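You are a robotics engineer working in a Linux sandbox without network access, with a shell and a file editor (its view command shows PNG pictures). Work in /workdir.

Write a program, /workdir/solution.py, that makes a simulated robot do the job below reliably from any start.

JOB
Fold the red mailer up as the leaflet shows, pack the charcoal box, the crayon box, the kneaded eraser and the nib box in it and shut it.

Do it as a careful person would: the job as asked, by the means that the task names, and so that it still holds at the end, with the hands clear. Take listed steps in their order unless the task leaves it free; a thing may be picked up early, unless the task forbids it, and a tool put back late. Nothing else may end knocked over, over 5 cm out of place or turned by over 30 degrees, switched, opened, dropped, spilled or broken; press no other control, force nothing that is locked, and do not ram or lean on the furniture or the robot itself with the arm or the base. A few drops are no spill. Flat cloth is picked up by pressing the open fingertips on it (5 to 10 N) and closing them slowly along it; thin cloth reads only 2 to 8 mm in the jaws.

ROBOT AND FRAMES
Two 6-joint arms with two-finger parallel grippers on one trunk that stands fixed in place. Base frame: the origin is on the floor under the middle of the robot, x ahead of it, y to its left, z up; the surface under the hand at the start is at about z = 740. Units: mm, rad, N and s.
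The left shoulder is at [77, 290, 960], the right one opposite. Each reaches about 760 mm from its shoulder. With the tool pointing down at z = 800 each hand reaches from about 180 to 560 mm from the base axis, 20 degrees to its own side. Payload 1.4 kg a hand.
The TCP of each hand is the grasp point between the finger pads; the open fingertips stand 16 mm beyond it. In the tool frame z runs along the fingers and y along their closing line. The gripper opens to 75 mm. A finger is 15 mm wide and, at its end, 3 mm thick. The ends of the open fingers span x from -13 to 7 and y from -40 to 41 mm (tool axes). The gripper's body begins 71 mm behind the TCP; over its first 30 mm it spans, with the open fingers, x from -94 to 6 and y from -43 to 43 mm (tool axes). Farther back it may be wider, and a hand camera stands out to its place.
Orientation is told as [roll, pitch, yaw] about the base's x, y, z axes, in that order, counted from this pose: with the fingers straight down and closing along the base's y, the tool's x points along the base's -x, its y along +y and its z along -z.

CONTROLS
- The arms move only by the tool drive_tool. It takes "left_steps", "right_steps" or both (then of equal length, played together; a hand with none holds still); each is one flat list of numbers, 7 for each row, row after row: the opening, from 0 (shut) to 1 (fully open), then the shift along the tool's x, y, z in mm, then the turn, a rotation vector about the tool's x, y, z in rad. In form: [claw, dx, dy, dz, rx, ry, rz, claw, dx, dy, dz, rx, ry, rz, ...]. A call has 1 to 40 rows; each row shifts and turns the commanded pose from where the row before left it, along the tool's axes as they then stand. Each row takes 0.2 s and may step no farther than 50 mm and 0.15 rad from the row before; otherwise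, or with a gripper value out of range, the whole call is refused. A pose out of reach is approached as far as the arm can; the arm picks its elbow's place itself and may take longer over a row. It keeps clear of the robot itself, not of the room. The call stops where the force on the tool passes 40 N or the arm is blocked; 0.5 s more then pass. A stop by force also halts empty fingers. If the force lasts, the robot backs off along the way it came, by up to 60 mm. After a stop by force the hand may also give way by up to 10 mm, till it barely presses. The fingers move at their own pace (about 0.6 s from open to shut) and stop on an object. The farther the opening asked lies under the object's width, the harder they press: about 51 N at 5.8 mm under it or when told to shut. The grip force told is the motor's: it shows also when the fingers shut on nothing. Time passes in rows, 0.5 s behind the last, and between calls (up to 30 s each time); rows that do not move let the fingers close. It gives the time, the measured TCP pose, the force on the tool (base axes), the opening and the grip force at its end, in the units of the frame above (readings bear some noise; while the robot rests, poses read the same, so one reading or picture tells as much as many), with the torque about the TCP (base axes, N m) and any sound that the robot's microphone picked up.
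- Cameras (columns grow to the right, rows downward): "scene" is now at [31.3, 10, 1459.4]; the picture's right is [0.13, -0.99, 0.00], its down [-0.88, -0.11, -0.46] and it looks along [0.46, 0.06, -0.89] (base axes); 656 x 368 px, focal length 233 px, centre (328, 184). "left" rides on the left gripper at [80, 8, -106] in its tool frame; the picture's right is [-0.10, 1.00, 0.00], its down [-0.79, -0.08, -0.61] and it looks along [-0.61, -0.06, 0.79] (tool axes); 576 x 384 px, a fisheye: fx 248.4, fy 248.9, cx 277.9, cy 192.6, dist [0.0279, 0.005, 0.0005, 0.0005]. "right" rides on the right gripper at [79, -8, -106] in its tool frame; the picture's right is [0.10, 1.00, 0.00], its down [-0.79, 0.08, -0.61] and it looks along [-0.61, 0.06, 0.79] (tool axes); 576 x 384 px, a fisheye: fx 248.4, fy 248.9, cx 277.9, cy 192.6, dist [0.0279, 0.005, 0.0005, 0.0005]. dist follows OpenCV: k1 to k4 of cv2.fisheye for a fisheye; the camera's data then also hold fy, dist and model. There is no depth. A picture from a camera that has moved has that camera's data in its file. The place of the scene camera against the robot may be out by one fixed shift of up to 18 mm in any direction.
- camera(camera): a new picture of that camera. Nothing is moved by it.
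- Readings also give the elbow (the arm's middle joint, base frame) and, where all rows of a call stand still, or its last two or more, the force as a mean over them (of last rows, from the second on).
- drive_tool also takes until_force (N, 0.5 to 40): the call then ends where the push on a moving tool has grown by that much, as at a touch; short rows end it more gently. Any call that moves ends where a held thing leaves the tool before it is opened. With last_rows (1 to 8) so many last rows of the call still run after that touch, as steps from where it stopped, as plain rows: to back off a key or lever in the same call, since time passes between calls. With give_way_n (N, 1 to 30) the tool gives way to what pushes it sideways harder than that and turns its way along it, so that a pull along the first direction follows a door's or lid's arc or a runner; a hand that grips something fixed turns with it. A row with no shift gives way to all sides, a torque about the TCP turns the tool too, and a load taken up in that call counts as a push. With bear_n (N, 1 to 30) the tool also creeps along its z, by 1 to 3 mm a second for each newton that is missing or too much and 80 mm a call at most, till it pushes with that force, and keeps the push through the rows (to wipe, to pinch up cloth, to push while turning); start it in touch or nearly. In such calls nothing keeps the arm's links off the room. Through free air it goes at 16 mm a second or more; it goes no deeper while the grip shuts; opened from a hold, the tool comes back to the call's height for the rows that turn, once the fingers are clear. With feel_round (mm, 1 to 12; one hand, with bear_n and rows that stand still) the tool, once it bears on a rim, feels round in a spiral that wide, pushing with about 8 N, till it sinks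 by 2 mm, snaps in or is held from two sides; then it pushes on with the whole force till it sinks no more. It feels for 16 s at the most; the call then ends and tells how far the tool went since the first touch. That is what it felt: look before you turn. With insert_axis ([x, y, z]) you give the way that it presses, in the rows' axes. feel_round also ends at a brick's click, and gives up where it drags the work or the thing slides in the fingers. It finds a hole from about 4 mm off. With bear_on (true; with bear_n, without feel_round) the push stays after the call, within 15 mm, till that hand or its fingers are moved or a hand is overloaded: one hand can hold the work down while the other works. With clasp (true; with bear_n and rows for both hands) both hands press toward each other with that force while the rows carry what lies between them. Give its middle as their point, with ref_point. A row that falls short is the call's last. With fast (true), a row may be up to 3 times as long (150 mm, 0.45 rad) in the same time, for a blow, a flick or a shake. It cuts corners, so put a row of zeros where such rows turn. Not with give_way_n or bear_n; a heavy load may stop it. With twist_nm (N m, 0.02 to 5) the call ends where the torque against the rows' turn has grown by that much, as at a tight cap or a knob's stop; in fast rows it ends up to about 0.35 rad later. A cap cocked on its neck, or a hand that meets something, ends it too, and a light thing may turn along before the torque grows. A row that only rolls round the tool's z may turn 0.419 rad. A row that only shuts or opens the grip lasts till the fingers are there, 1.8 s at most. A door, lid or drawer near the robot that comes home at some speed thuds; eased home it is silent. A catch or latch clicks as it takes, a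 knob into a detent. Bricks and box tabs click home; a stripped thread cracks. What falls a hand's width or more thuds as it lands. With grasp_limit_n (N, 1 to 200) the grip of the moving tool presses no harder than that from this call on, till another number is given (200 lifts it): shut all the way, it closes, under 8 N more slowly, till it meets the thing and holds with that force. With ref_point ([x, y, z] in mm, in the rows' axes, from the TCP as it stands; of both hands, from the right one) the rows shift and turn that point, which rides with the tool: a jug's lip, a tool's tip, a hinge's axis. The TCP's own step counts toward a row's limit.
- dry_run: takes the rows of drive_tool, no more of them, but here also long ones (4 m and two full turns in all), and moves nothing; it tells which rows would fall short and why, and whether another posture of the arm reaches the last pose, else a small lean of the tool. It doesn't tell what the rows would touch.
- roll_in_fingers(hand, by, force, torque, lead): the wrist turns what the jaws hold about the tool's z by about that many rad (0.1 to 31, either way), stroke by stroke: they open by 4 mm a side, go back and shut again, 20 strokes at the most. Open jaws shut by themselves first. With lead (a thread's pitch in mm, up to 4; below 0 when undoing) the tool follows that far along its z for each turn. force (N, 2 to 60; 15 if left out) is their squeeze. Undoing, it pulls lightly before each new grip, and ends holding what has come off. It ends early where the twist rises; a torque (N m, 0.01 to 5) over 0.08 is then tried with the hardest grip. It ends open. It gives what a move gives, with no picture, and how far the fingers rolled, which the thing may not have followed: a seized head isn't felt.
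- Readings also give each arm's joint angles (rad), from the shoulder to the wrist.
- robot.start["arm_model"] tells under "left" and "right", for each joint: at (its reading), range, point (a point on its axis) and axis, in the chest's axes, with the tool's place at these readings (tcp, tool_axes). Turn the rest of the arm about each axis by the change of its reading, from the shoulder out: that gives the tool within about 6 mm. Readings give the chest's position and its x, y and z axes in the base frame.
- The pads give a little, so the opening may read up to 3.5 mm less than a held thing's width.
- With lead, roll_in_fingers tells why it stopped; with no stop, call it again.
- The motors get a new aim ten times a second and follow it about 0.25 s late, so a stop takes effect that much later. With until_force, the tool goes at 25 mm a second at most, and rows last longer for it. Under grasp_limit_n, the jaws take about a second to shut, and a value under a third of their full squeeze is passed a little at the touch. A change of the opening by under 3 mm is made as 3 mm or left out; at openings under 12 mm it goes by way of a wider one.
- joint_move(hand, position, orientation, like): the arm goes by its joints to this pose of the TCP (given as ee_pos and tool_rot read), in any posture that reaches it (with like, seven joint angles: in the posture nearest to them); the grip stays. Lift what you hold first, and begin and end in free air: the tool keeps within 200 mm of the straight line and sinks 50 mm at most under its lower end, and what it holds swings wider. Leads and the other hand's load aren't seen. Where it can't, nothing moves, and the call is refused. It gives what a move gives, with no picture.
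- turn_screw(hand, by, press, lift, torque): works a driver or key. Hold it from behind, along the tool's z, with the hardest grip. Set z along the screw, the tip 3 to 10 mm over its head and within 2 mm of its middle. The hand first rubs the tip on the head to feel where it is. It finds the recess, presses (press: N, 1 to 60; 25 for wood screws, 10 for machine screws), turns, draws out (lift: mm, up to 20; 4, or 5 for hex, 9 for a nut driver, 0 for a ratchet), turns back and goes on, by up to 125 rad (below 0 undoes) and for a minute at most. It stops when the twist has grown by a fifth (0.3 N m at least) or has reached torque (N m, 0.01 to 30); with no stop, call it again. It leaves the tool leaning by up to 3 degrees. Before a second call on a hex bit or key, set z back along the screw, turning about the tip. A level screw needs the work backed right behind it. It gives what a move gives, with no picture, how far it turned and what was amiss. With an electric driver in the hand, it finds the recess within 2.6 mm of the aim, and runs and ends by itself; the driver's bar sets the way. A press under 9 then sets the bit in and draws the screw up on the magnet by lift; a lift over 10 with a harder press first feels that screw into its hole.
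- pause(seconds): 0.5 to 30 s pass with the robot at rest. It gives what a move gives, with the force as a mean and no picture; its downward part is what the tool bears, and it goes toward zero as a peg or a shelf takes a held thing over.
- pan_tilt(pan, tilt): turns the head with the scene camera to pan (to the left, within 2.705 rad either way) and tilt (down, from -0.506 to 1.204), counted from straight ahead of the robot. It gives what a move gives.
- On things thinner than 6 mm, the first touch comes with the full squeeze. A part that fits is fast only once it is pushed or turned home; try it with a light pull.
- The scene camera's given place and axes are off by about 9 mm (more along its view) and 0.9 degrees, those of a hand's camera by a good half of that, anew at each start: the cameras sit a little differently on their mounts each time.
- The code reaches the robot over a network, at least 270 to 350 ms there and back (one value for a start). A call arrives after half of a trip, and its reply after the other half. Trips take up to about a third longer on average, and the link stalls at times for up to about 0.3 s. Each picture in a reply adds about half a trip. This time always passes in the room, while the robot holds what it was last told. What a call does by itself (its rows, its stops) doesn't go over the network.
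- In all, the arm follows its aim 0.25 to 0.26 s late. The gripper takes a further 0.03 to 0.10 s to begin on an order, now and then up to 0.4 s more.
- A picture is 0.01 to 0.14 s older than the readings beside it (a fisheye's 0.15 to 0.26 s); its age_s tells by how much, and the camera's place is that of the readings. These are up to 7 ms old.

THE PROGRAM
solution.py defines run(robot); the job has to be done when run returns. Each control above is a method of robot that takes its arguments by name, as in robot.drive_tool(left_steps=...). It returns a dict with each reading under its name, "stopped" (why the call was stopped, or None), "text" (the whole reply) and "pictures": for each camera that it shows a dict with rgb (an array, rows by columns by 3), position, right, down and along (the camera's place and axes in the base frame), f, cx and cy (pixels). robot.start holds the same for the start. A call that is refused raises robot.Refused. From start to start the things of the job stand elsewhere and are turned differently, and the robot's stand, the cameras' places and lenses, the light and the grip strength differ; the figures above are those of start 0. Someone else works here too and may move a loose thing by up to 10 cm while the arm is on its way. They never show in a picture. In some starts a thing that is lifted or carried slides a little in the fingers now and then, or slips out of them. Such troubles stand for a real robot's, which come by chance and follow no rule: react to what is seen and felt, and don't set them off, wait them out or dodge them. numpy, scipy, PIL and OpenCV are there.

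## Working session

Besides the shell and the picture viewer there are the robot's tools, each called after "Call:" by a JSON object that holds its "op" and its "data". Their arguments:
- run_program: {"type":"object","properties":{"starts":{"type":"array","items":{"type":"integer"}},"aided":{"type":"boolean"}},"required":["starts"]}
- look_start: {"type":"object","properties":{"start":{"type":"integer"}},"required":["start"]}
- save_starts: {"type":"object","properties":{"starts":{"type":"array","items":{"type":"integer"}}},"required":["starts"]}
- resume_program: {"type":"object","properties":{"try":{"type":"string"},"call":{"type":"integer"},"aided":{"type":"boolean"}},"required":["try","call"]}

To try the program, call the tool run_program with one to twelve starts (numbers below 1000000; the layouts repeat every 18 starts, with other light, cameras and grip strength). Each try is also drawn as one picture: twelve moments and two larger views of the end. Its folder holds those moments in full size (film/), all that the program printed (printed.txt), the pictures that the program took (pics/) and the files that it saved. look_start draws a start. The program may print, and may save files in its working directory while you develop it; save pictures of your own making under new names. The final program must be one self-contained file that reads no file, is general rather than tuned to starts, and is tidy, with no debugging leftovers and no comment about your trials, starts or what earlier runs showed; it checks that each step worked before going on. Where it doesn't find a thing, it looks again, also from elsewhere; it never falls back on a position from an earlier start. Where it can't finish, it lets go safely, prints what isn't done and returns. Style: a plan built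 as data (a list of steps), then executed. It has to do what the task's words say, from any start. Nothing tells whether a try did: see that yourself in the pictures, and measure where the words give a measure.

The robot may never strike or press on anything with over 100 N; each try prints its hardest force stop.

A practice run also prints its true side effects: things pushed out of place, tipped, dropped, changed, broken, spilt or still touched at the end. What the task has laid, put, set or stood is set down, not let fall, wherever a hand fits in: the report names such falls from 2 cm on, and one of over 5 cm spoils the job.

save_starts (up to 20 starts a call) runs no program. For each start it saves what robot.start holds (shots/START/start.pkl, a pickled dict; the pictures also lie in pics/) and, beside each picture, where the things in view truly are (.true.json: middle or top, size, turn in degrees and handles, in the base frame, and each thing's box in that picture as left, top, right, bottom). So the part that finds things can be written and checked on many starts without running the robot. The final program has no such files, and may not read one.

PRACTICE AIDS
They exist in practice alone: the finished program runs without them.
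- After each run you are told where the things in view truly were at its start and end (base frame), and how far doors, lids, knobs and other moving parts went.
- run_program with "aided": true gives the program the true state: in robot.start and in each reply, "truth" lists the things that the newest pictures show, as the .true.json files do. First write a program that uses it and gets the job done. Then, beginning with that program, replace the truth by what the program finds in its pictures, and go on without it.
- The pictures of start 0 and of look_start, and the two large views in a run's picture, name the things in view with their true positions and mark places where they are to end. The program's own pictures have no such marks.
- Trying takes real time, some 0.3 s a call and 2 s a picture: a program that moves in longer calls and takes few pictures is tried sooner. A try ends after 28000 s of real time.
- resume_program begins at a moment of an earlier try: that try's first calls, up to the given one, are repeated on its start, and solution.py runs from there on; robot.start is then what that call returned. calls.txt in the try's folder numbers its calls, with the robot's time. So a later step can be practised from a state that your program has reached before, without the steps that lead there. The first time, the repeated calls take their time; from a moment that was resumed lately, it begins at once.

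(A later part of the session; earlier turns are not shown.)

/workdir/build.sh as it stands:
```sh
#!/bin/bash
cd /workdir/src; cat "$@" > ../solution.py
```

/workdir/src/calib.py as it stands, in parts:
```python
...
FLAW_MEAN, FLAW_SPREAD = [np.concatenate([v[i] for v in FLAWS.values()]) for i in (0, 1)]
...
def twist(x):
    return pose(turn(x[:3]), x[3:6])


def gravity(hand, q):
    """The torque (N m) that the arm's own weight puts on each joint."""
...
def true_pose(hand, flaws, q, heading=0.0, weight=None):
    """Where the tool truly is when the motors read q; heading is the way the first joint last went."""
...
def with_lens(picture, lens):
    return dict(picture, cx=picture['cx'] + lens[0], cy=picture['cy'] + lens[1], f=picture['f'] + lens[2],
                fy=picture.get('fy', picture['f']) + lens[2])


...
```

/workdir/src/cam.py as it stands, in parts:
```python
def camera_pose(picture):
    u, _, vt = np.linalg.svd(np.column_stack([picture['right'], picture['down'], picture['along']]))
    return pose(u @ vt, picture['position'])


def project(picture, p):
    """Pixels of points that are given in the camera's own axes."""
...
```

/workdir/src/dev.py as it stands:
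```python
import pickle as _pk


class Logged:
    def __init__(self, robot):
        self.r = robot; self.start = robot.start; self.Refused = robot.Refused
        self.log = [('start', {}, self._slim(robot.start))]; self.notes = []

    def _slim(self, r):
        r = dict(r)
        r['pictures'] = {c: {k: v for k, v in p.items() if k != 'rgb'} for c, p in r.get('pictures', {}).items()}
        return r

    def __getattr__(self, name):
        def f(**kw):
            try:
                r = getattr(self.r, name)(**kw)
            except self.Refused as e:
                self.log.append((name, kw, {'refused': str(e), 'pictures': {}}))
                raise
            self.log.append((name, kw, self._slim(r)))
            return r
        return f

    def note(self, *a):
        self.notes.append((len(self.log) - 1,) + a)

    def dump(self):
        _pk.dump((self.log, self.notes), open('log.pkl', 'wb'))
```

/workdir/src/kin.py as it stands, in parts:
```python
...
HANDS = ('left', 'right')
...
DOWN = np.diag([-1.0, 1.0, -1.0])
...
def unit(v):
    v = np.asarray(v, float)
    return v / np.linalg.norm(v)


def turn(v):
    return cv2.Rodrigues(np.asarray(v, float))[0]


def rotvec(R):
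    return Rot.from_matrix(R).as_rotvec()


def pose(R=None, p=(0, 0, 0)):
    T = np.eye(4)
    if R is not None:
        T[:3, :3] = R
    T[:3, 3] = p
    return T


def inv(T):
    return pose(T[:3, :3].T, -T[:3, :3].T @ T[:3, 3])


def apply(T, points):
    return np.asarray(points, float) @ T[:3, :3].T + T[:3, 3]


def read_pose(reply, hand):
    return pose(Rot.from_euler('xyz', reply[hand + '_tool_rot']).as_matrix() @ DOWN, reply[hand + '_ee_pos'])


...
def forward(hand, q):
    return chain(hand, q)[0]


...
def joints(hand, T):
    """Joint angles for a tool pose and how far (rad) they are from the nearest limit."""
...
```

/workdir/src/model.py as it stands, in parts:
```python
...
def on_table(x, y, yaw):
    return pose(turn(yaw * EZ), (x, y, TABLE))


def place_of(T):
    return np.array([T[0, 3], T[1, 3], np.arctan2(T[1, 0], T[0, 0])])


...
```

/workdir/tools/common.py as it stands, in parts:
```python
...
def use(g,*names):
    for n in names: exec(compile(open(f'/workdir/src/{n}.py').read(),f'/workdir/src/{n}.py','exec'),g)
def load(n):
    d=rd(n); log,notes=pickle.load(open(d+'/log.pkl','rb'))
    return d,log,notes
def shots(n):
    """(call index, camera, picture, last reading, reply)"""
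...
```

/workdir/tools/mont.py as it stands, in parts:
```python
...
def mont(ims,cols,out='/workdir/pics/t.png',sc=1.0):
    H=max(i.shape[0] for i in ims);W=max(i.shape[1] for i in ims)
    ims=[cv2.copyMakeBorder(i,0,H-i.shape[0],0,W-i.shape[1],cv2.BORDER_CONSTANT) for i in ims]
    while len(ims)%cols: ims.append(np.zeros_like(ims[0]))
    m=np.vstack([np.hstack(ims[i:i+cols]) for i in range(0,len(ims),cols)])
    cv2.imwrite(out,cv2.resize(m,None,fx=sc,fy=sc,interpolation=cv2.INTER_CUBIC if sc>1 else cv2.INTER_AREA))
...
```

View /workdir/pics/t.png

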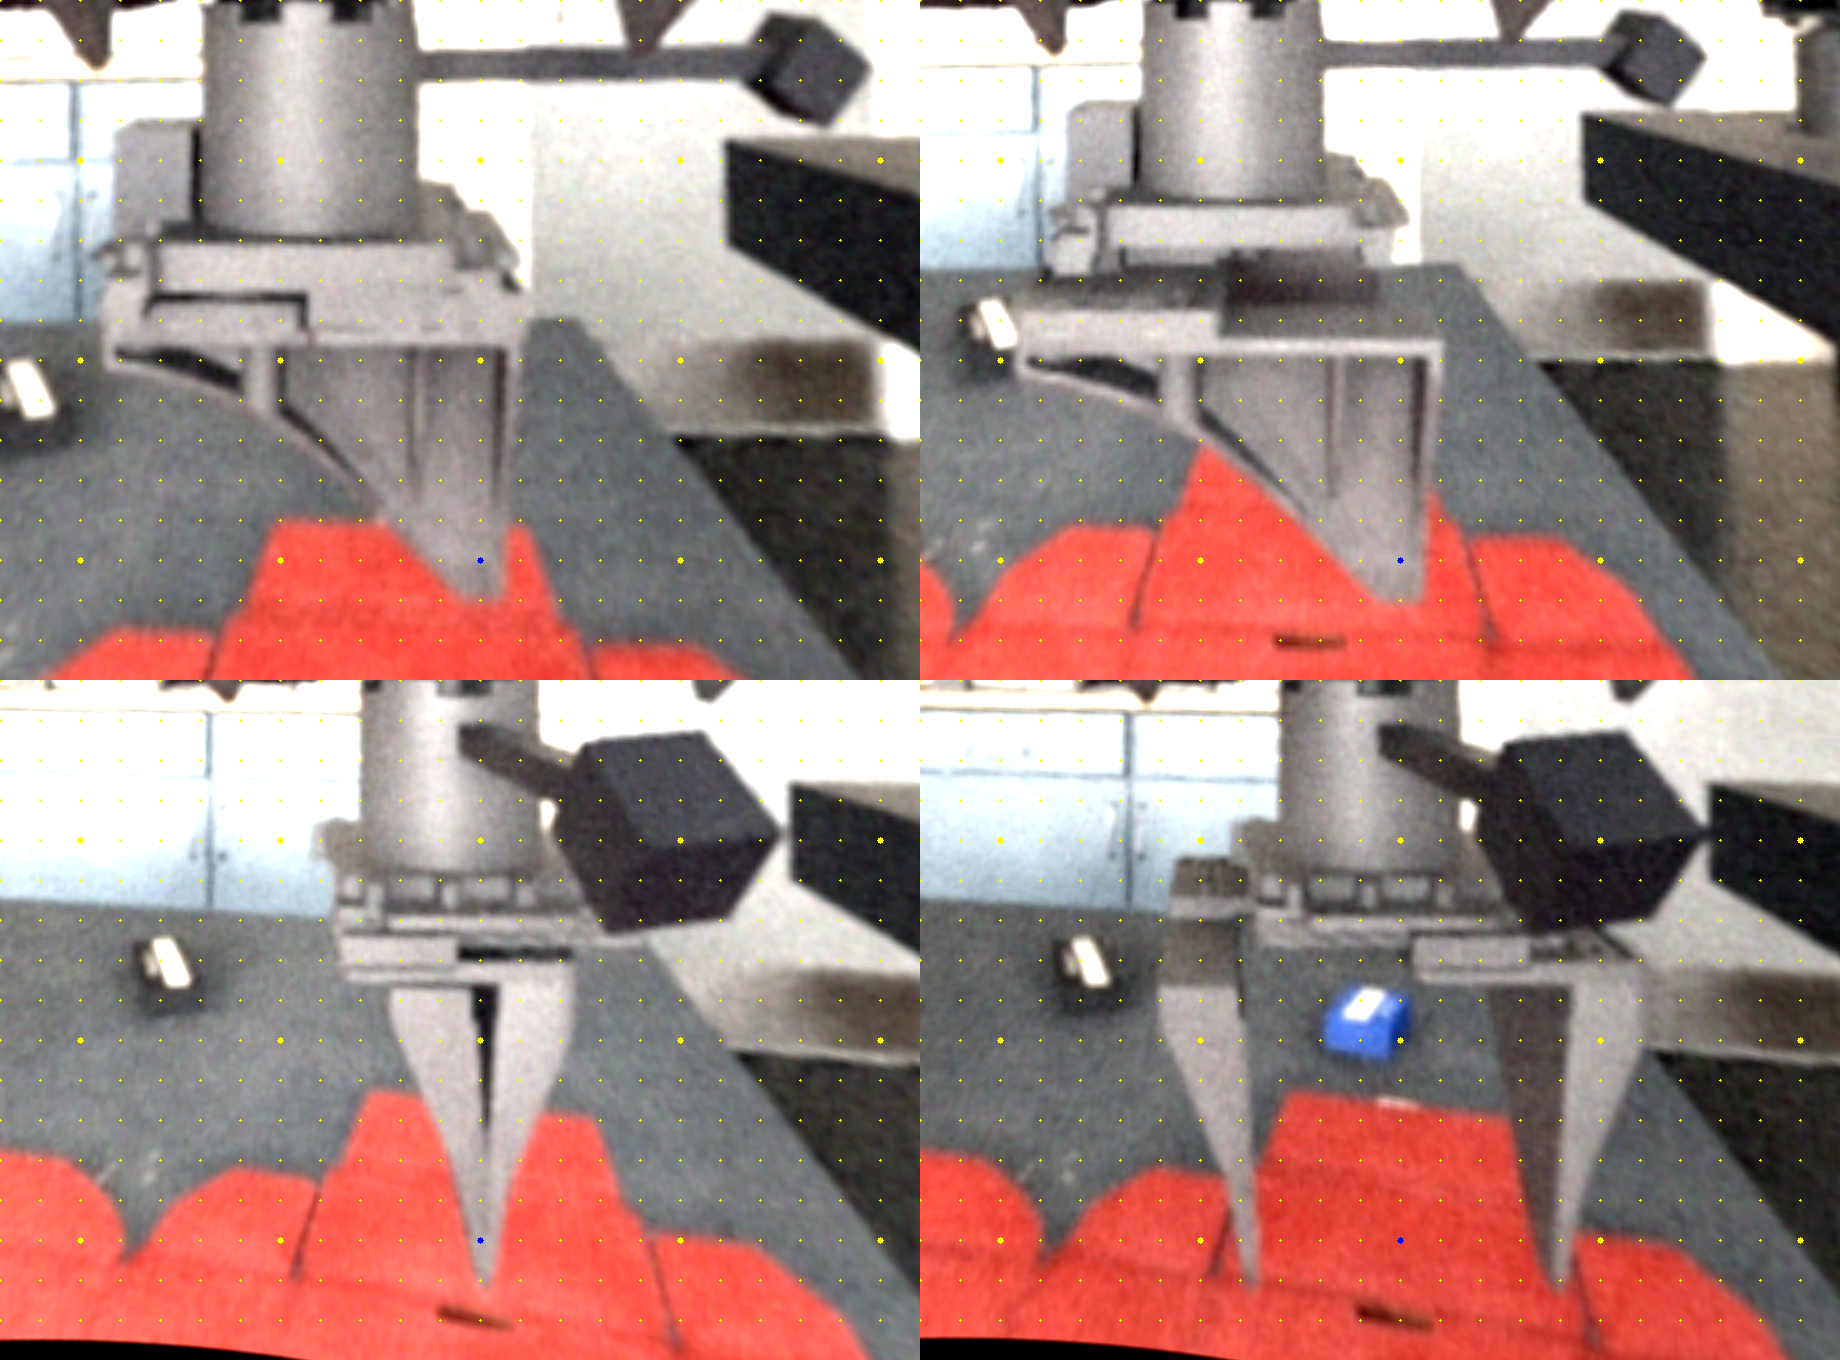

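```bash
cd /workdir; cat > /tmp/d.py <<'E'
import sys;sys.path.insert(0,'/workdir/tools')
from common import *
use(globals(),'kin','cam','model','calib')
d,log,notes=load(3)
for h in HANDS:
    L=[];G=[];D=[];prev=None
    for i,_,hh,T in notes[:49]:
        if hh!=h: continue
        r=log[i][2];q=joints(h,read_pose(r,h))[0]
        if prev is not None:
            U=pose(T[:3,:3]@turn(0.15*rotvec(T[:3,:3].T@prev[:3,:3])),T[:3,3]*.85+prev[:3,3]*.15)
            D.append(joints(h,T)[0]-joints(h,U)[0]);L.append(joints(h,T)[0]-q);G.append(gravity(h,q))
        prev=T
    L,G,D=map(np.array,(L,G,D))
    for j in range(6):
        m=abs(D[:,j])>0.012; s=np.sign(D[m,j]); A=np.c_[s,s*abs(G[m,j]),G[m,j]*0+1]
        c=np.linalg.lstsq(A,L[m,j]*1000,rcond=1e-3)[0]; print(h,j,m.sum(),c,(A@c-L[m,j]*1000).std().round(1),abs(G[m,j]).mean().round(2),(s*L[m,j]*1000).mean().round(1),(s*L[m,j]*1000).std().round(1))
E
python3 /tmp/d.py
```

```text
left 0 18 [3.98 0.   2.25] 1.8 0.0 4.0 2.9
left 1 21 [-9.09  2.77 -2.12] 2.9 8.48 14.3 5.9
left 2 23 [23.76 -2.79 -2.4 ] 5.4 4.46 11.2 5.9
left 3 21 [6.46 7.18 0.52] 3.9 0.27 8.3 4.2
left 4 19 [ 5.49 22.37  3.97] 2.8 0.13 9.0 4.3
left 5 23 [   8.63 -177.5     6.04] 3.1 0.01 6.7 6.9
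right 0 20 [4.48 0.   0.15] 1.9 0.0 4.5 1.9
right 1 19 [1.12 1.53 1.93] 2.7 8.38 14.1 5.1
right 2 17 [25.13 -2.64 -2.77] 4.7 4.51 14.4 5.2
right 3 21 [8.59 6.37 0.73] 3.4 0.27 10.6 3.6
right 4 19 [ 7.67 13.53 -0.64] 2.4 0.13 9.4 2.9
right 5 23 [  9.2  -24.38  -1.14] 2.6 0.01 9.0 2.8
```

```bash
cd /workdir; cat > src/arm.py <<'E'
TIP = np.array([0.0, 0.0, 11.0])
LAG = np.array([4.0, 1.0, 12.5, 7.0, 7.0, 8.0]) * 1e-3
LAG_BY_LOAD = np.array([0.0, 1.55, 0.0, 6.0, 15.0, 0.0]) * 1e-3


class Trouble(Exception):
    """A step could not be done."""


def between(A, B, t, point=TIP):
    """The pose a share t of the way from A to B, with the given tool point going straight."""
    R = A[:3, :3] @ turn(t * rotvec(A[:3, :3].T @ B[:3, :3]))
    return pose(R, (1 - t) * apply(A, point) + t * apply(B, point) - R @ point)


class Arm:
    """Turns true tool poses into rows for the motors, allowing for the arm's flaws and its joints' friction."""

    def __init__(self, hand, reply):
        self.hand = hand
        self.flaws = FLAW_MEAN.copy()
        self.heading = np.zeros(6)
        self.opening = 75.0
        self.read(reply)
        self.rest()

    def read(self, reply):
        self.reading = read_pose(reply, self.hand)
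        self.q = joints(self.hand, self.reading)[0]
        self.width = reply[self.hand + '_grip_width']
        self.force = np.array(reply[self.hand + '_force'])

    def rest(self):
        """Takes the place that was read as the one commanded."""
        self.command, self.aim = self.reading, self.q

    def now(self):
        return true_pose(self.hand, self.flaws, self.q, self.heading[0])

    def goal(self):
        return true_pose(self.hand, self.flaws, self.aim, self.heading[0])

    def tip(self, point=TIP):
        return apply(self.now(), point)

    def solve(self, T):
        """Motor angles that put the tool truly at T, and their room to the limits."""
        guess = T
        for _ in range(3):
            q, room = joints(self.hand, guess)
            guess = T @ inv(true_pose(self.hand, self.flaws, q, self.heading[0])) @ forward(self.hand, q)
        return joints(self.hand, guess)

    def row(self, T, opening):
        q, room = self.solve(T)
        if room < -0.01:
            raise Trouble('the %s hand cannot reach %s' % (self.hand, T[:3, 3].round()))
        self.heading = np.clip(self.heading + (q - self.aim) / 0.003, -1, 1)
        self.aim, self.opening = q, opening
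        command = forward(self.hand, q + self.heading * (LAG + LAG_BY_LOAD * np.abs(gravity(self.hand, q))))
        step = inv(self.command) @ command
        self.command = command
        return [opening / 75.0, *step[:3, 3], *rotvec(step[:3, :3])]
E
cat > src/exp3.py <<'E'
def aim(z,x):
    z=unit(z); y=unit(np.cross(z,x)); return np.column_stack([np.cross(y,z),y,z])
def lean(az,tilt):
    az,tilt=np.radians([az,tilt]); return np.array([np.cos(az)*np.sin(tilt),np.sin(az)*np.sin(tilt),-np.cos(tilt)])
def at(R,p,point=TIP): return pose(R,np.array(p,float)-R@point)
class X:
    def __init__(s,robot):
        s.r=robot; s.arms={h:Arm(h,robot.start) for h in HANDS}
        for h in HANDS: s.arms[h].flaws=np.array(CAL[h])
        s.off=on_table(*PLACE)@inv(on_table(377,3,np.radians(-87))); s.box=on_table(*PLACE); s.ang={}
    def go(s,speed=20,**paths):
        tr={}
        for h,path in paths.items():
            a=s.arms[h];A=a.goal();g=a.opening;tr[h]=[]
            for T in path:
                if np.isscalar(T): g=T; tr[h]+=[(A,g)]; continue
                n=int(max(np.linalg.norm(apply(T,TIP)-apply(A,TIP))/speed,np.linalg.norm(rotvec(A[:3,:3].T@T[:3,:3]))/0.09))+1
                tr[h]+=[(between(A,T,(i+1)/n),g) for i in range(n)];A=T
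        n=max(map(len,tr.values()))
        for i in range(0,n,40):
            r=s.r.drive_tool(**{h+'_steps':[float(x) for k in range(i,min(n,i+40)) for x in s.arms[h].row(*t[min(k,len(t)-1)])] for h,t in tr.items()})
            for a in s.arms.values(): a.read(r)
            ex=[l for l in r['text'].split('\n') if not l.startswith(('left','right','chest','head','time'))]
            if r['stopped'] or ex: print('STOP',r['stopped'],ex)
            if r['stopped']:
                for h in tr: s.arms[h].rest()
                return
    def rep(s,h,tag=''):
        a=s.arms[h];B=inv(s.box)
        print(tag,h,'tip',apply(B,a.tip()).round(1),'goal',apply(B@a.goal(),TIP).round(1),'F',(B[:3,:3]@a.force).round(1),'lag',((joints(h,a.command)[0]-a.q)*1000).round(),a.width)
    def look(s,*cams):
        for c in cams:
            r=s.r.camera(camera=c)
            for t in r['truth']:
                if t['name']=='red mailer':
                    s.true=s.off@on_table(*t['centre'][:2],np.radians(t['yaw'])); s.m=t
                elif 'now' in t: s.ang[t['name'][11:]]=t['now']
        print('  look',len(s.r.log)-1,place_of(inv(s.box)@s.true).round(2),s.m['tilt'],{k:v for k,v in s.ang.items() if abs(v)>0.5})
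def run(robot):
    robot=Logged(robot)
    try: main(X(robot))
    finally: robot.dump(); print('.'*2500)
E
python3 -c "
import pickle;fl,pl,V=pickle.load(open('/tmp/cal1.pkl','rb'))
open('src/cal1.py','w').write('CAL=%r\nPLACE=%r\n'%({h:v.tolist() for h,v in fl.items()},pl[0].tolist()))"
sed -i "s/; print('.'\*2500)//" src/exp3.py
cat >> src/dev.py <<'E'


_out = open('out.txt', 'w')


def print(*a):
    _out.write(' '.join(str(x) for x in a) + '\n'); _out.flush()
np.set_printoptions(suppress=True, linewidth=200)
E
cat > src/m1.py <<'E'
def main(x):
    B=x.box
    # box axes: +x = robot's right, +y = away
    RL=aim(lean(0,15),[-.6,-.8,0])
    x.go(left=[0,B@at(RL,[-40,0,60])],right=[0,pose(DOWN,[300,-250,900])])
    x.rep('left')
    for z in [12,8,6,4,2,0,-2,-4,-8,-12,-16,-20]:
        x.go(5,left=[B@at(RL,[-40,0,z])]); x.rep('left')
    RR=aim(lean(110,40),[1,0,0])
    print(joints('right',B@at(RR,[40,-115,0])))
    x.go(right=[B@at(RR,[40,-115,40])]); x.rep('right')
    for z in [8,4,2,0,-2]:
        x.go(5,right=[B@at(RR,[40,-115,z])]); x.rep('right')
    x.look('right')
    for y in [-108,-102,-96,-90]:
        x.go(5,right=[B@at(RR,[40,y,-1])]); x.rep('right')
    x.look('right')
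    arc=lambda a,r=36: B@at(RR,[40,-51.6-r*np.cos(np.radians(a))-3*np.sin(np.radians(a)),1.4+r*np.sin(np.radians(a))])
    for a in (10,20,30,45):
        x.go(3,right=[arc(a)]); x.rep('right',a); x.look('right')
    x.go(5,right=[arc(30),arc(15),arc(5)]); x.rep('right'); x.look('right')
    for top in (70,90,110,130,150):
        x.go(5,right=[arc(a) for a in range(10,top+1,10)]); x.rep('right',top); x.look('right')
        x.go(5,right=[arc(a) for a in range(top,9,-10)]); x.rep('right'); x.look('right')
    x.r.pause(seconds=20); x.look('right')
E
./build.sh kin.py cam.py model.py calib.py arm.py dev.py cal1.py exp3.py m1.py
```

```text
(no output)
```

Call:
{"op": "run_program", "data": {"starts": [1], "aided": true}}

```text
start 1: the program ran to its end; ended at 123 s after 57 calls; force stops 0; side effects: kit box is still touched; picture: runs/005_start1/film.png
truly, at the start (base frame, mm): red mailer middle [377.0, 3.0, 741.0], turned -87.0 degrees; charcoal box middle [542.0, 316.0, 748.0], turned -117.0 degrees; red mailer inside top [381.0, 3.0, 743.0], turned -87.0 degrees; crayon box middle [357.0, -305.0, 748.0], turned -44.0 degrees; kneaded eraser middle [378.0, 283.0, 748.0], turned 107.0 degrees; nib box middle [585.0, -254.0, 748.0], turned 97.0 degrees; red mailer right front ear middle [306.0, -118.0, 741.0], turned to -0.0 degrees (shut 90.0, open 0.0); red mailer left front ear middle [295.0, 117.0, 741.0], turned to -0.0 degrees (shut 90.0, open 0.0); red mailer left wall top middle [370.0, 158.0, 741.0], turned to -0.0 degrees (shut 90.0, open 0.0); red mailer left inner wall middle [368.0, 187.0, 741.0], turned to 0.0 degrees (shut 90.0, open 0.0); red mailer left outer wall middle [371.0, 128.0, 741.0], turned to -0.0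 degrees (shut 90.0, open 0.0); red mailer right outer wall middle [383.0, -122.0, 741.0], turned to -0.0 degrees (shut 90.0, open 0.0); red mailer right wall top middle [384.0, -152.0, 741.0], turned to -0.0 degrees (shut 90.0, open 0.0); red mailer right inner wall middle [386.0, -180.0, 741.0], turned to 0.0 degrees (shut 90.0, open 0.0); red mailer front wall middle [299.0, -1.0, 741.0], turned to 0.0 degrees (shut 90.0, open 0.0); red mailer left back ear middle [448.0, 124.0, 741.0], turned to 0.0 degrees (shut 90.0, open 0.0)
truly, at the end (base frame, mm): red mailer middle [377.0, 2.0, 741.0], turned -87.0 degrees; red mailer inside top [381.0, 3.0, 743.0], turned -87.0 degrees; crayon box middle [357.0, -305.0, 748.0], turned -44.0 degrees; kneaded eraser middle [378.0, 283.0, 748.0], turned 107.0 degrees; nib box middle [585.0, -254.0, 748.0], turned 97.0 degrees; red mailer front wall middle [299.0, -1.0, 741.0], turned to 0.0 degrees (shut 90.0, open 0.0); red mailer left outer wall middle [371.0, 127.0, 741.0], turned to 0.0 degrees (shut 90.0, open 0.0); red mailer right front ear middle [306.0, -118.0, 742.0], turned to 0.0 degrees (shut 90.0, open 0.0); red mailer back wall middle [455.0, 6.0, 741.0], turned to 0.0 degrees (shut 90.0, open 0.0); red mailer left front ear middle [295.0, 116.0, 741.0], turned to 0.0 degrees (shut 90.0, open 0.0); red mailer left back ear middle [448.0, 123.0, 741.0], turned to 0.0 degrees (shut 90.0, open 0.0); red mailer left wall top middle [370.0, 157.0, 741.0], turned to -0.0 degrees (shut 90.0, open 0.0); red mailer right outer wall middle [383.0, -122.0, 741.0], turned to 0.0 degrees (shut 90.0, open 0.0); red mailer left inner wall middle [368.0, 186.0, 741.0], turned to -0.0 degrees (shut 90.0, open 0.0); red mailer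 right wall top middle [384.0, -152.0, 741.0], turned to -0.0 degrees (shut 90.0, open 0.0); red mailer lid middle [531.0, 10.0, 741.0], turned to -0.0 degrees (shut 90.0, open 0.0)
truly, parts that move: red mailer right front ear turns from 90 (shut) to 0 (open) degrees: -0 at the start, -0 to -0 on the way, 0 at the end; red mailer left front ear turns from 90 (shut) to 0 (open) degrees: -0 at the start, -0 to -0 on the way, 0 at the end; red mailer left wall top turns from 90 (shut) to 0 (open) degrees: -0 at the start, -0 to -0 on the way, -0 at the end; red mailer left inner wall turns from 90 (shut) to 0 (open) degrees: 0 at the start, 0 to 0 on the way, -0 at the end; red mailer left outer wall turns from 90 (shut) to 0 (open) degrees: -0 at the start, -0 to -0 on the way, 0 at the end; red mailer right outer wall turns from 90 (shut) to 0 (open) degrees: -0 at the start, -0 to -0 on the way, 0 at the end; red mailer right wall top turns from 90 (shut) to 0 (open) degrees: -0 at the start, -0 to -0 on the way, -0 at the end; red mailer right inner wall turns from 90 (shut) to 0 (open) degrees: 0 at the start, 0 to 0 on the way, 0 at the end
```

```bash
cd /workdir; cat runs/005*/out.txt; python3 tools/mont.py 5 4 0.8 0:18:2
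```

```text
 left tip [-39.4   0.3  59.1] goal [-40.   0.  60.] F [-2.8 -2.2  0.7] lag [  3.  14. -12.  -4. -10. -11.] 0.0
 left tip [-40.9  -2.4   9.7] goal [-40.   0.  12.] F [-0.7 -0.3  1.2] lag [ 3. 14.  5. -3. -5.  1.] 0.0
 left tip [-40.7  -2.4   8.7] goal [-40.   0.   8.] F [-1.2 -0.1  2.1] lag [  2.  21.   7. -12.  -5.   1.] 0.0
 left tip [-40.6  -2.5   8.6] goal [-40.   0.   6.] F [-1.   0.3  4.1] lag [  2.  25.   8. -17.  -5.   1.] 0.0
 left tip [-40.5  -2.5   8.4] goal [-40.   0.   4.] F [-1.3  1.2  4.6] lag [  2.  29.   9. -23.  -5.   1.] 0.0
 left tip [-40.6  -2.5   8.3] goal [-40.   0.   2.] F [-1.5 -1.2  4.9] lag [  2.  34.  10. -28.  -5.   1.] 0.0
 left tip [-40.7  -2.4   8. ] goal [-40.   0.  -0.] F [-0.9  0.4  5.4] lag [  3.  37.  11. -33.  -5.   2.] 0.0
 left tip [-40.8  -2.3   7.8] goal [-40.   0.  -2.] F [-1.9 -0.1  7.5] lag [  3.  42.  12. -38.  -5.   2.] 0.0
 left tip [-40.7  -2.5   7.7] goal [-40.   0.  -4.] F [-2.5 -1.1  7.8] lag [  2.  46.  12. -43.  -5.   2.] 0.0
 left tip [-40.5  -2.7   7.3] goal [-40.   0.  -8.] F [-1.5 -0.7 10.4] lag [  2.  55.  13. -53.  -5.   1.] 0.0
 left tip [-40.6  -2.6   7. ] goal [-40.   0. -12.] F [-2.  -1.  12.7] lag [  3.  64.  14. -62.  -2.   1.] 0.0
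 left tip [-40.5  -2.6   6.8] goal [-40.   0. -16.] F [-3.4 -1.4 15. ] lag [  4.  74.  15. -73.  -0.   2.] 0.0
 left tip [-40.6  -2.5   6.7] goal [-40.   0. -20.] F [-3.6 -1.7 16.1] lag [  6.  83.  15. -82.   2.   1.] 0.0
(array([ 1.2117655 ,  0.54304802,  2.51064242, -0.44181937,  2.04925287, -0.63255643]), np.float64(0.5393575816262142))
 right tip [  42.8 -114.2   39.7] goal [  40. -115.   40.] F [ 1.  -0.1  2.6] lag [  7.  10.   8.  -7.   3. -12.] 0.0
 right tip [  42.4 -113.8   35.5] goal [  40. -115.    8.] F [1.6 0.9 1.2] lag [   6.  133.   10. -130.   -1.   -8.] 0.0
 right tip [  42.6 -113.7   34.6] goal [  40. -115.    4.] F [1.2 1.5 2.9] lag [   6.  148.    5. -143.   -1.   -7.] 0.0
 right tip [  42.6 -113.7   34.6] goal [  40. -115.    2.] F [0.9 0.4 2.1] lag [   6.  158.    3. -152.   -1.   -7.] 0.0
 right tip [  42.6 -113.7   34.6] goal [  40. -115.   -0.] F [-0.   0.8  1.1] lag [   6.  167.   -0. -161.   -1.   -7.] 0.0
 right tip [  42.6 -113.7   34.6] goal [  40. -115.   -2.] F [-0.1  2.2  2.1] lag [   6.  177.   -3. -170.   -1.   -7.] 0.0
  look 20 [ 0.  0. -0.] 0 {}
 right tip [  41.2 -109.3   32.9] goal [  40. -108.   -1.] F [ 1.5 -1.1  1.2] lag [  -6.  168.  -17. -166.  -11.   -5.] 0.0
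 right tip [  41.8 -103.6   32.8] goal [  40. -102.   -1.] F [ 2.5 -2.2  1.9] lag [  -6.  168.  -18. -167.  -11.   -5.] 0.0
 right tip [ 41.5 -97.5  32.4] goal [ 40. -96.  -1.] F [ 1.  -1.6  0.6] lag [  -7.  163.  -17. -163.  -13.   -4.] 0.0
 right tip [ 41.8 -91.6  32.7] goal [ 40. -90.  -1.] F [ 0.8 -1.4  1.7] lag [  -7.  164.  -21. -157.  -13.   -4.] 0.0
  look 25 [ 0.  0. -0.] 0 {}
10 right tip [ 40.8 -88.4  41.8] goal [ 40.  -87.6   7.7] F [ 0.3 -0.7 -1.3] lag [  -6.  136.   -7. -147.  -13.   -3.] 0.0
  look 27 [ 0.  0. -0.] 0 {}
20 right tip [ 40.9 -87.3  47.8] goal [ 40.  -86.5  13.7] F [-0.3 -0.9 -1.7] lag [  -7.  134.   -5. -145.  -15.   -3.] 0.0
  look 29 [ 0.  0. -0.] 0 {}
30 right tip [ 40.3 -85.8  53.3] goal [ 40.  -84.3  19.4] F [-0.  -0.3 -2.1] lag [ -10.  130.   -1. -147.  -17.   -6.] 0.0
  look 31 [ 0.  0. -0.] 0 {}
45 right tip [ 41.2 -80.8  60.2] goal [ 40.  -79.2  26.9] F [-0.5 -1.3 -1.5] lag [  -9.  126.    0. -144.  -16.   -4.] 0.0
  look 33 [ 0.  0. -0.] 0 {}
 right tip [ 46.  -91.1  37.4] goal [ 40.  -87.7   4.5] F [-0.3 -0.2  2.3] lag [   4.  167.    4. -177.    7.    5.] 0.0
  look 35 [ 0.  0. -0.] 0 {}
70 right tip [ 40.9 -68.   68.6] goal [ 40.  -66.7  35.2] F [-1.  -0.  -1.5] lag [  -5.  119.   11. -153.  -10.   -2.] 0.0
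  look 37 [ 0.  0. -0.] 0 {}
 right tip [ 45.7 -90.4  40.3] goal [ 40.  -87.6   7.7] F [0.5 0.3 1.6] lag [   6.  166.    7. -176.   12.    9.] 0.0
  look 39 [ 0.  0. -0.] 0 {}
90 right tip [ 41.3 -56.5  70.6] goal [ 40.  -54.6  37.4] F [ 2.3 -2.3  1.1] lag [  -6.  138.   13. -154.  -11.   -6.] 0.0
  look 41 [ 0.  0. -0.] 0 {}
 right tip [ 45.6 -90.   40.5] goal [ 40.  -87.6   7.7] F [-0.2 -0.6  1.5] lag [   6.  164.   10. -178.    8.    8.] 0.0
  look 43 [ 0.  0. -0.] 0 {}
110 right tip [ 40.4 -43.   68.4] goal [ 40.  -42.1  35.2] F [ 2.5 -1.6  1.5] lag [  -6.  132.   13. -168.  -13.   -4.] 0.0
  look 45 [ 0.  0. -0.] 0 {}
 right tip [ 44.6 -89.9  40. ] goal [ 40.  -87.6   7.7] F [-0.   1.2  0.8] lag [   4.  160.   13. -178.    8.    8.] 0.0
  look 47 [ 0.  0. -0.] 0 {}
130 right tip [ 39.7 -31.4  62.8] goal [ 40.  -30.8  29. ] F [ 1.7 -2.   1. ] lag [  -7.  133.   12. -167.  -12.   -1.] 0.0
  look 49 [ 0.  0. -0.] 0 {}
 right tip [ 44.7 -89.8  40. ] goal [ 40.  -87.6   7.7] F [0.5 0.6 1.7] lag [   5.  160.   15. -183.    9.    9.] 0.0
  look 51 [ 0.  0. -0.] 0 {}
150 right tip [ 38.9 -22.   52.6] goal [ 40.  -21.9  19.4] F [-0.2 -1.7  0.3] lag [  -7.  131.    6. -154.  -12.   -3.] 0.0
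  look 53 [ 0.  0. -0.] 0 {}
 right tip [ 44.4 -88.9  39.3] goal [ 40.  -87.6   7.7] F [-0.5  0.2  1.8] lag [   8.  156.   15. -176.   12.   13.] 0.0
  look 55 [ 0.  0. -0.] 0 {}
  look 57 [ 1.   -0.05 -0.  ] 0 {}
9
```

View /workdir/pics/t.png

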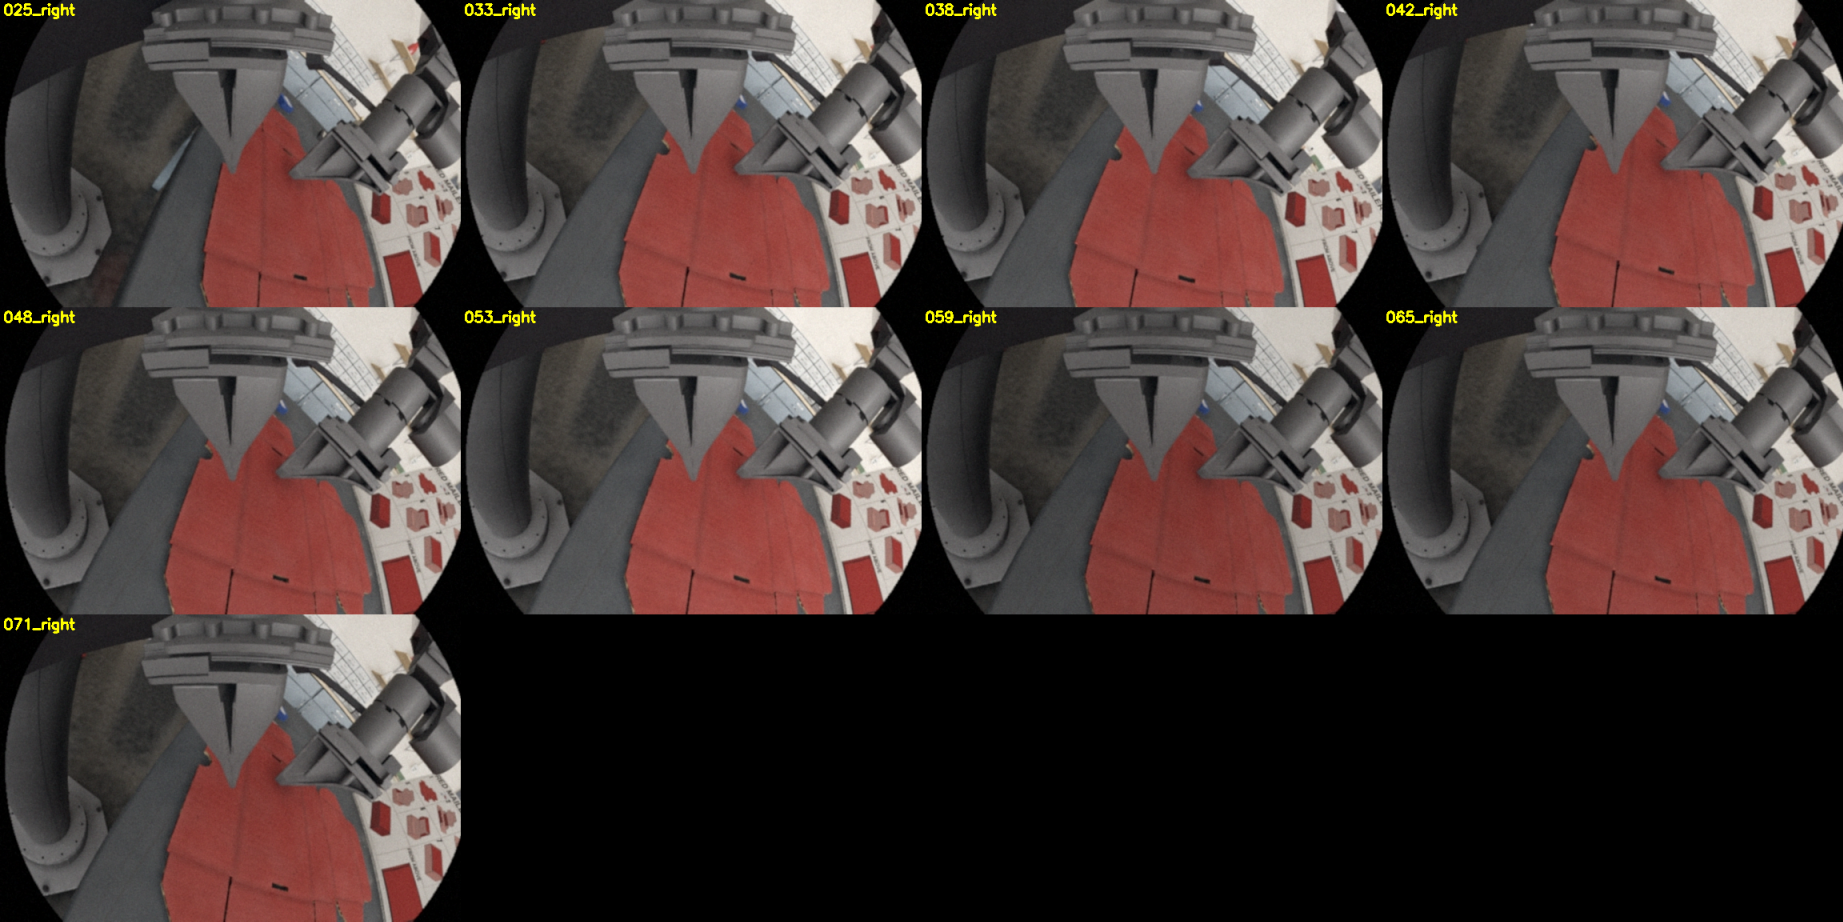

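```bash
cd /workdir; cat > /tmp/d.py <<'E'
import sys;sys.path.insert(0,'/workdir/tools')
from common import *
use(globals(),'kin','cam','model','calib')
d,log,notes=load(5)
base=set(log[1][2])
for i,(n,kw,r) in enumerate(log[:30]):
    if n=='drive_tool' and set(r)-base: print(i,{k:r[k] for k in set(r)-base})
fl,pl,V=pickle.load(open('/tmp/cal1.pkl','rb'))
ims=[]
for i,c,p,last,r in shots(3):
    if p['file'][:3] in('060','087','113','137'):
        T=read_pose(last,c);m=twist(fl[c][24:30])@inv(T)@camera_pose(p);w=last[c+'_grip_width']/2
        im=cv2.resize(p['rgb'][:,:,::-1],None,fx=5,fy=5,interpolation=cv2.INTER_CUBIC)
        for z,col in ((11,(0,255,0)),(16,(255,0,0))):
            for x in (-6,6):
              for s in (-1,1):
                uv=project(with_lens(p,fl[c][30:]),apply(inv(m),[x,s*(w+.7),z])); cv2.circle(im,tuple(((uv+.5)*5).astype(int)),3,col,-1)
        ims.append(im[135*5:200*5,190*5:375*5][::-1,::-1])
for i,c,p,last,r in shots(5):
    if p['file'][:3] in('065',):
        T=read_pose(last,c);C=true_pose(c,fl[c],joints(c,T)[0])@twist(fl[c][24:30])@inv(T)@camera_pose(p)
        L=true_pose('left',fl['left'],joints('left',read_pose(last,'left'))[0])
        im=cv2.resize(p['rgb'][:,:,::-1],None,fx=5,fy=5,interpolation=cv2.INTER_CUBIC)
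        for z,col in ((11,(0,255,0)),(16,(255,0,0))):
            for x in (-6,6):
                uv=project(with_lens(p,fl[c][30:]),apply(inv(C)@L,[x,0,z])); cv2.circle(im,tuple(((uv+.5)*5).astype(int)),3,col,-1)
        ims.append(im[135*5:200*5,120*5:305*5][::-1,::-1])
mont(ims,2,sc=.8)
E
python3 /tmp/d.py | cut -c1-400
```

```text
15 {'right hand out of reach, approached as far as the arm can': "row 2 (row 2: the arm would meet the robot's body; short by 4.0 mm and 0.0 rad)"}
16 {'right hand out of reach, approached as far as the arm can': "row 1 (row 1: the arm would meet the robot's body; short by 3.0 mm and 0.0 rad)"}
```

View /workdir/pics/t.png

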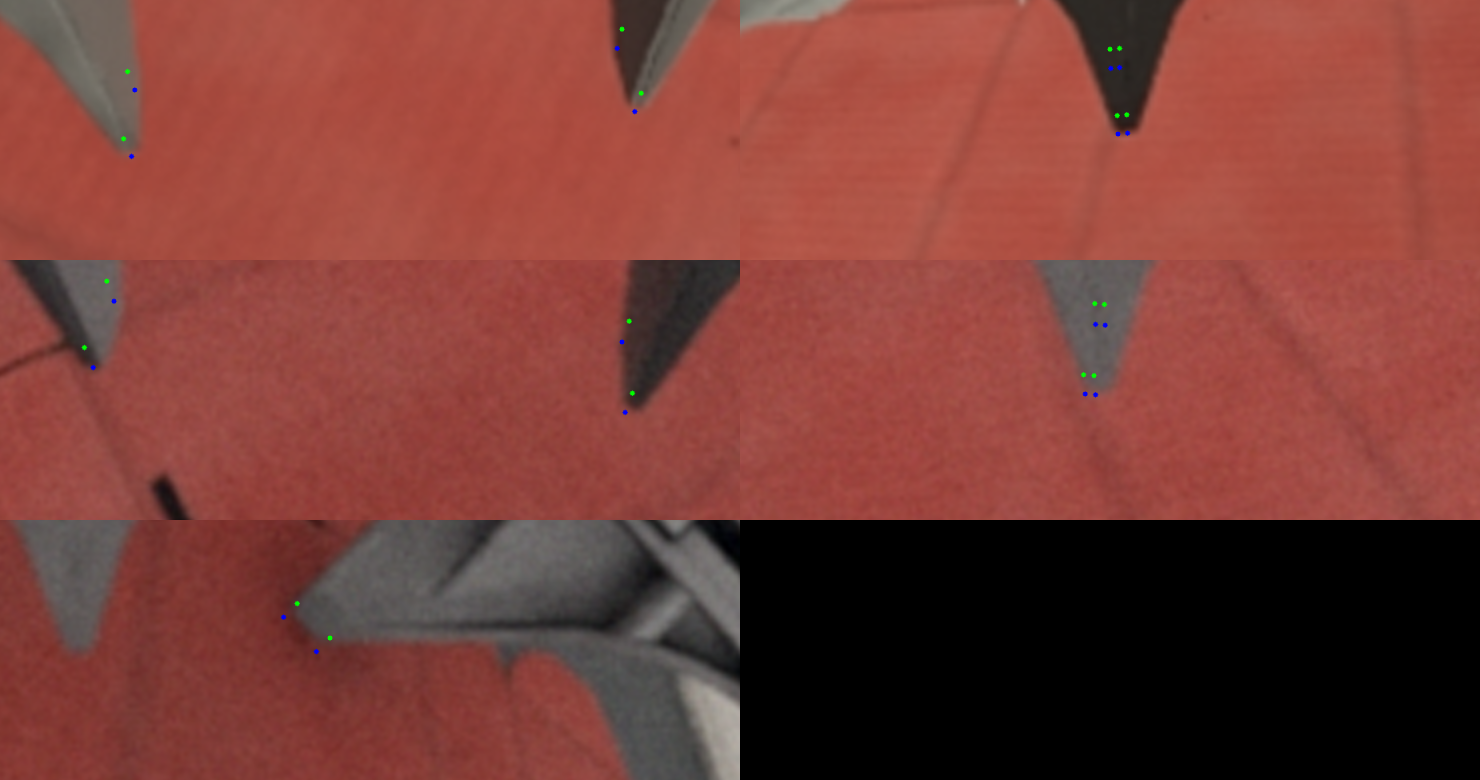

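```bash
cd /workdir; sed -i 's/^TIP = .*/TIP = np.array([0.0, 0.0, 16.0])/' src/arm.py
python3 - <<'E'
s=open('/workdir/src/exp3.py').read()
s=s.replace("if not l.startswith(('left','right','chest','head','time'))]","if not l.startswith(('left_','right_','left joints','right joints','chest','head','time'))]").replace("            if r['stopped']:\n","            if r['stopped'] or 'out of reach' in r['text']:\n")
open('/workdir/src/exp3.py','w').write(s)
s=open('/workdir/src/m1.py').read()
s=s.replace("[12,8,6,4,2,0,-2,-4,-8,-12,-16,-20]","[10,6,4,2,0,-16]").replace("lean(0,15)","lean(0,0)").replace("lean(110,40)","lean(110,25)").replace("[8,4,2,0,-2]","[8,2,-2]")
open('/workdir/src/m1.py','w').write(s)
E
./build.sh kin.py cam.py model.py calib.py arm.py dev.py cal1.py exp3.py m1.py
```

```text
(no output)
```

Call:
{"op": "run_program", "data": {"starts": [1], "aided": true}}

```text
start 1: the program ran to its end; ended at 106 s after 49 calls; force stops 0; side effects: kit box is still touched; picture: runs/006_start1/film.png
truly, at the start (base frame, mm): red mailer middle [377.0, 3.0, 741.0], turned -87.0 degrees; charcoal box middle [542.0, 316.0, 748.0], turned -117.0 degrees; red mailer inside top [381.0, 3.0, 743.0], turned -87.0 degrees; crayon box middle [357.0, -305.0, 748.0], turned -44.0 degrees; kneaded eraser middle [378.0, 283.0, 748.0], turned 107.0 degrees; nib box middle [585.0, -254.0, 748.0], turned 97.0 degrees; red mailer right front ear middle [306.0, -118.0, 741.0], turned to -0.0 degrees (shut 90.0, open 0.0); red mailer left front ear middle [295.0, 117.0, 741.0], turned to -0.0 degrees (shut 90.0, open 0.0); red mailer left wall top middle [370.0, 158.0, 741.0], turned to -0.0 degrees (shut 90.0, open 0.0); red mailer left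 inner wall middle [368.0, 187.0, 741.0], turned to 0.0 degrees (shut 90.0, open 0.0); red mailer left outer wall middle [371.0, 128.0, 741.0], turned to -0.0 degrees (shut 90.0, open 0.0); red mailer right outer wall middle [383.0, -122.0, 741.0], turned to -0.0 degrees (shut 90.0, open 0.0); red mailer right wall top middle [384.0, -152.0, 741.0], turned to -0.0 degrees (shut 90.0, open 0.0); red mailer right inner wall middle [386.0, -180.0, 741.0], turned to 0.0 degrees (shut 90.0, open 0.0); red mailer front wall middle [299.0, -1.0, 741.0], turned to 0.0 degrees (shut 90.0, open 0.0); red mailer left back ear middle [448.0, 124.0, 741.0], turned to 0.0 degrees (shut 90.0, open 0.0)
truly, at the end (base frame, mm): red mailer middle [378.0, 3.0, 741.0], turned -87.0 degrees; red mailer inside top [382.0, 3.0, 743.0], turned -87.0 degrees; crayon box middle [357.0, -305.0, 748.0], turned -44.0 degrees; kneaded eraser middle [378.0, 283.0, 748.0], turned 107.0 degrees; nib box middle [585.0, -254.0, 748.0], turned 97.0 degrees; red mailer front wall middle [301.0, -1.0, 741.0], turned to 0.0 degrees (shut 90.0, open 0.0); red mailer left outer wall middle [371.0, 128.0, 742.0], turned to 0.0 degrees (shut 90.0, open 0.0); red mailer back wall middle [456.0, 8.0, 742.0], turned to 0.0 degrees (shut 90.0, open 0.0); red mailer right front ear middle [309.0, -118.0, 742.0], turned to 0.0 degrees (shut 90.0, open 0.0); red mailer right outer wall middle [386.0, -122.0, 742.0], turned to 0.0 degrees (shut 90.0, open 0.0); red mailer left front ear middle [295.0, 116.0, 742.0], turned to 0.0 degrees (shut 90.0, open 0.0); red mailer left back ear middle [448.0, 125.0, 742.0], turned to 0.0 degrees (shut 90.0, open 0.0); red mailer left wall top middle [369.0, 158.0, 742.0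], turned to -0.0 degrees (shut 90.0, open 0.0); red mailer right wall top middle [387.0, -151.0, 742.0], turned to -0.0 degrees (shut 90.0, open 0.0); red mailer left inner wall middle [368.0, 187.0, 742.0], turned to -0.0 degrees (shut 90.0, open 0.0); red mailer right back ear middle [462.0, -109.0, 742.0], turned to 0.0 degrees (shut 90.0, open 0.0)
truly, parts that move: red mailer right front ear turns from 90 (shut) to 0 (open) degrees: -0 at the start, -0 to -0 on the way, 0 at the end; red mailer left front ear turns from 90 (shut) to 0 (open) degrees: -0 at the start, -0 to -0 on the way, 0 at the end; red mailer left wall top turns from 90 (shut) to 0 (open) degrees: -0 at the start, -0 to -0 on the way, -0 at the end; red mailer left inner wall turns from 90 (shut) to 0 (open) degrees: 0 at the start, 0 to 0 on the way, -0 at the end; red mailer left outer wall turns from 90 (shut) to 0 (open) degrees: -0 at the start, -0 to -0 on the way, 0 at the end; red mailer right outer wall turns from 90 (shut) to 0 (open) degrees: -0 at the start, -0 to -0 on the way, 0 at the end; red mailer right wall top turns from 90 (shut) to 0 (open) degrees: -0 at the start, -0 to -0 on the way, -0 at the end; red mailer right inner wall turns from 90 (shut) to 0 (open) degrees: 0 at the start, 0 to 0 on the way, 0 at the end
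```

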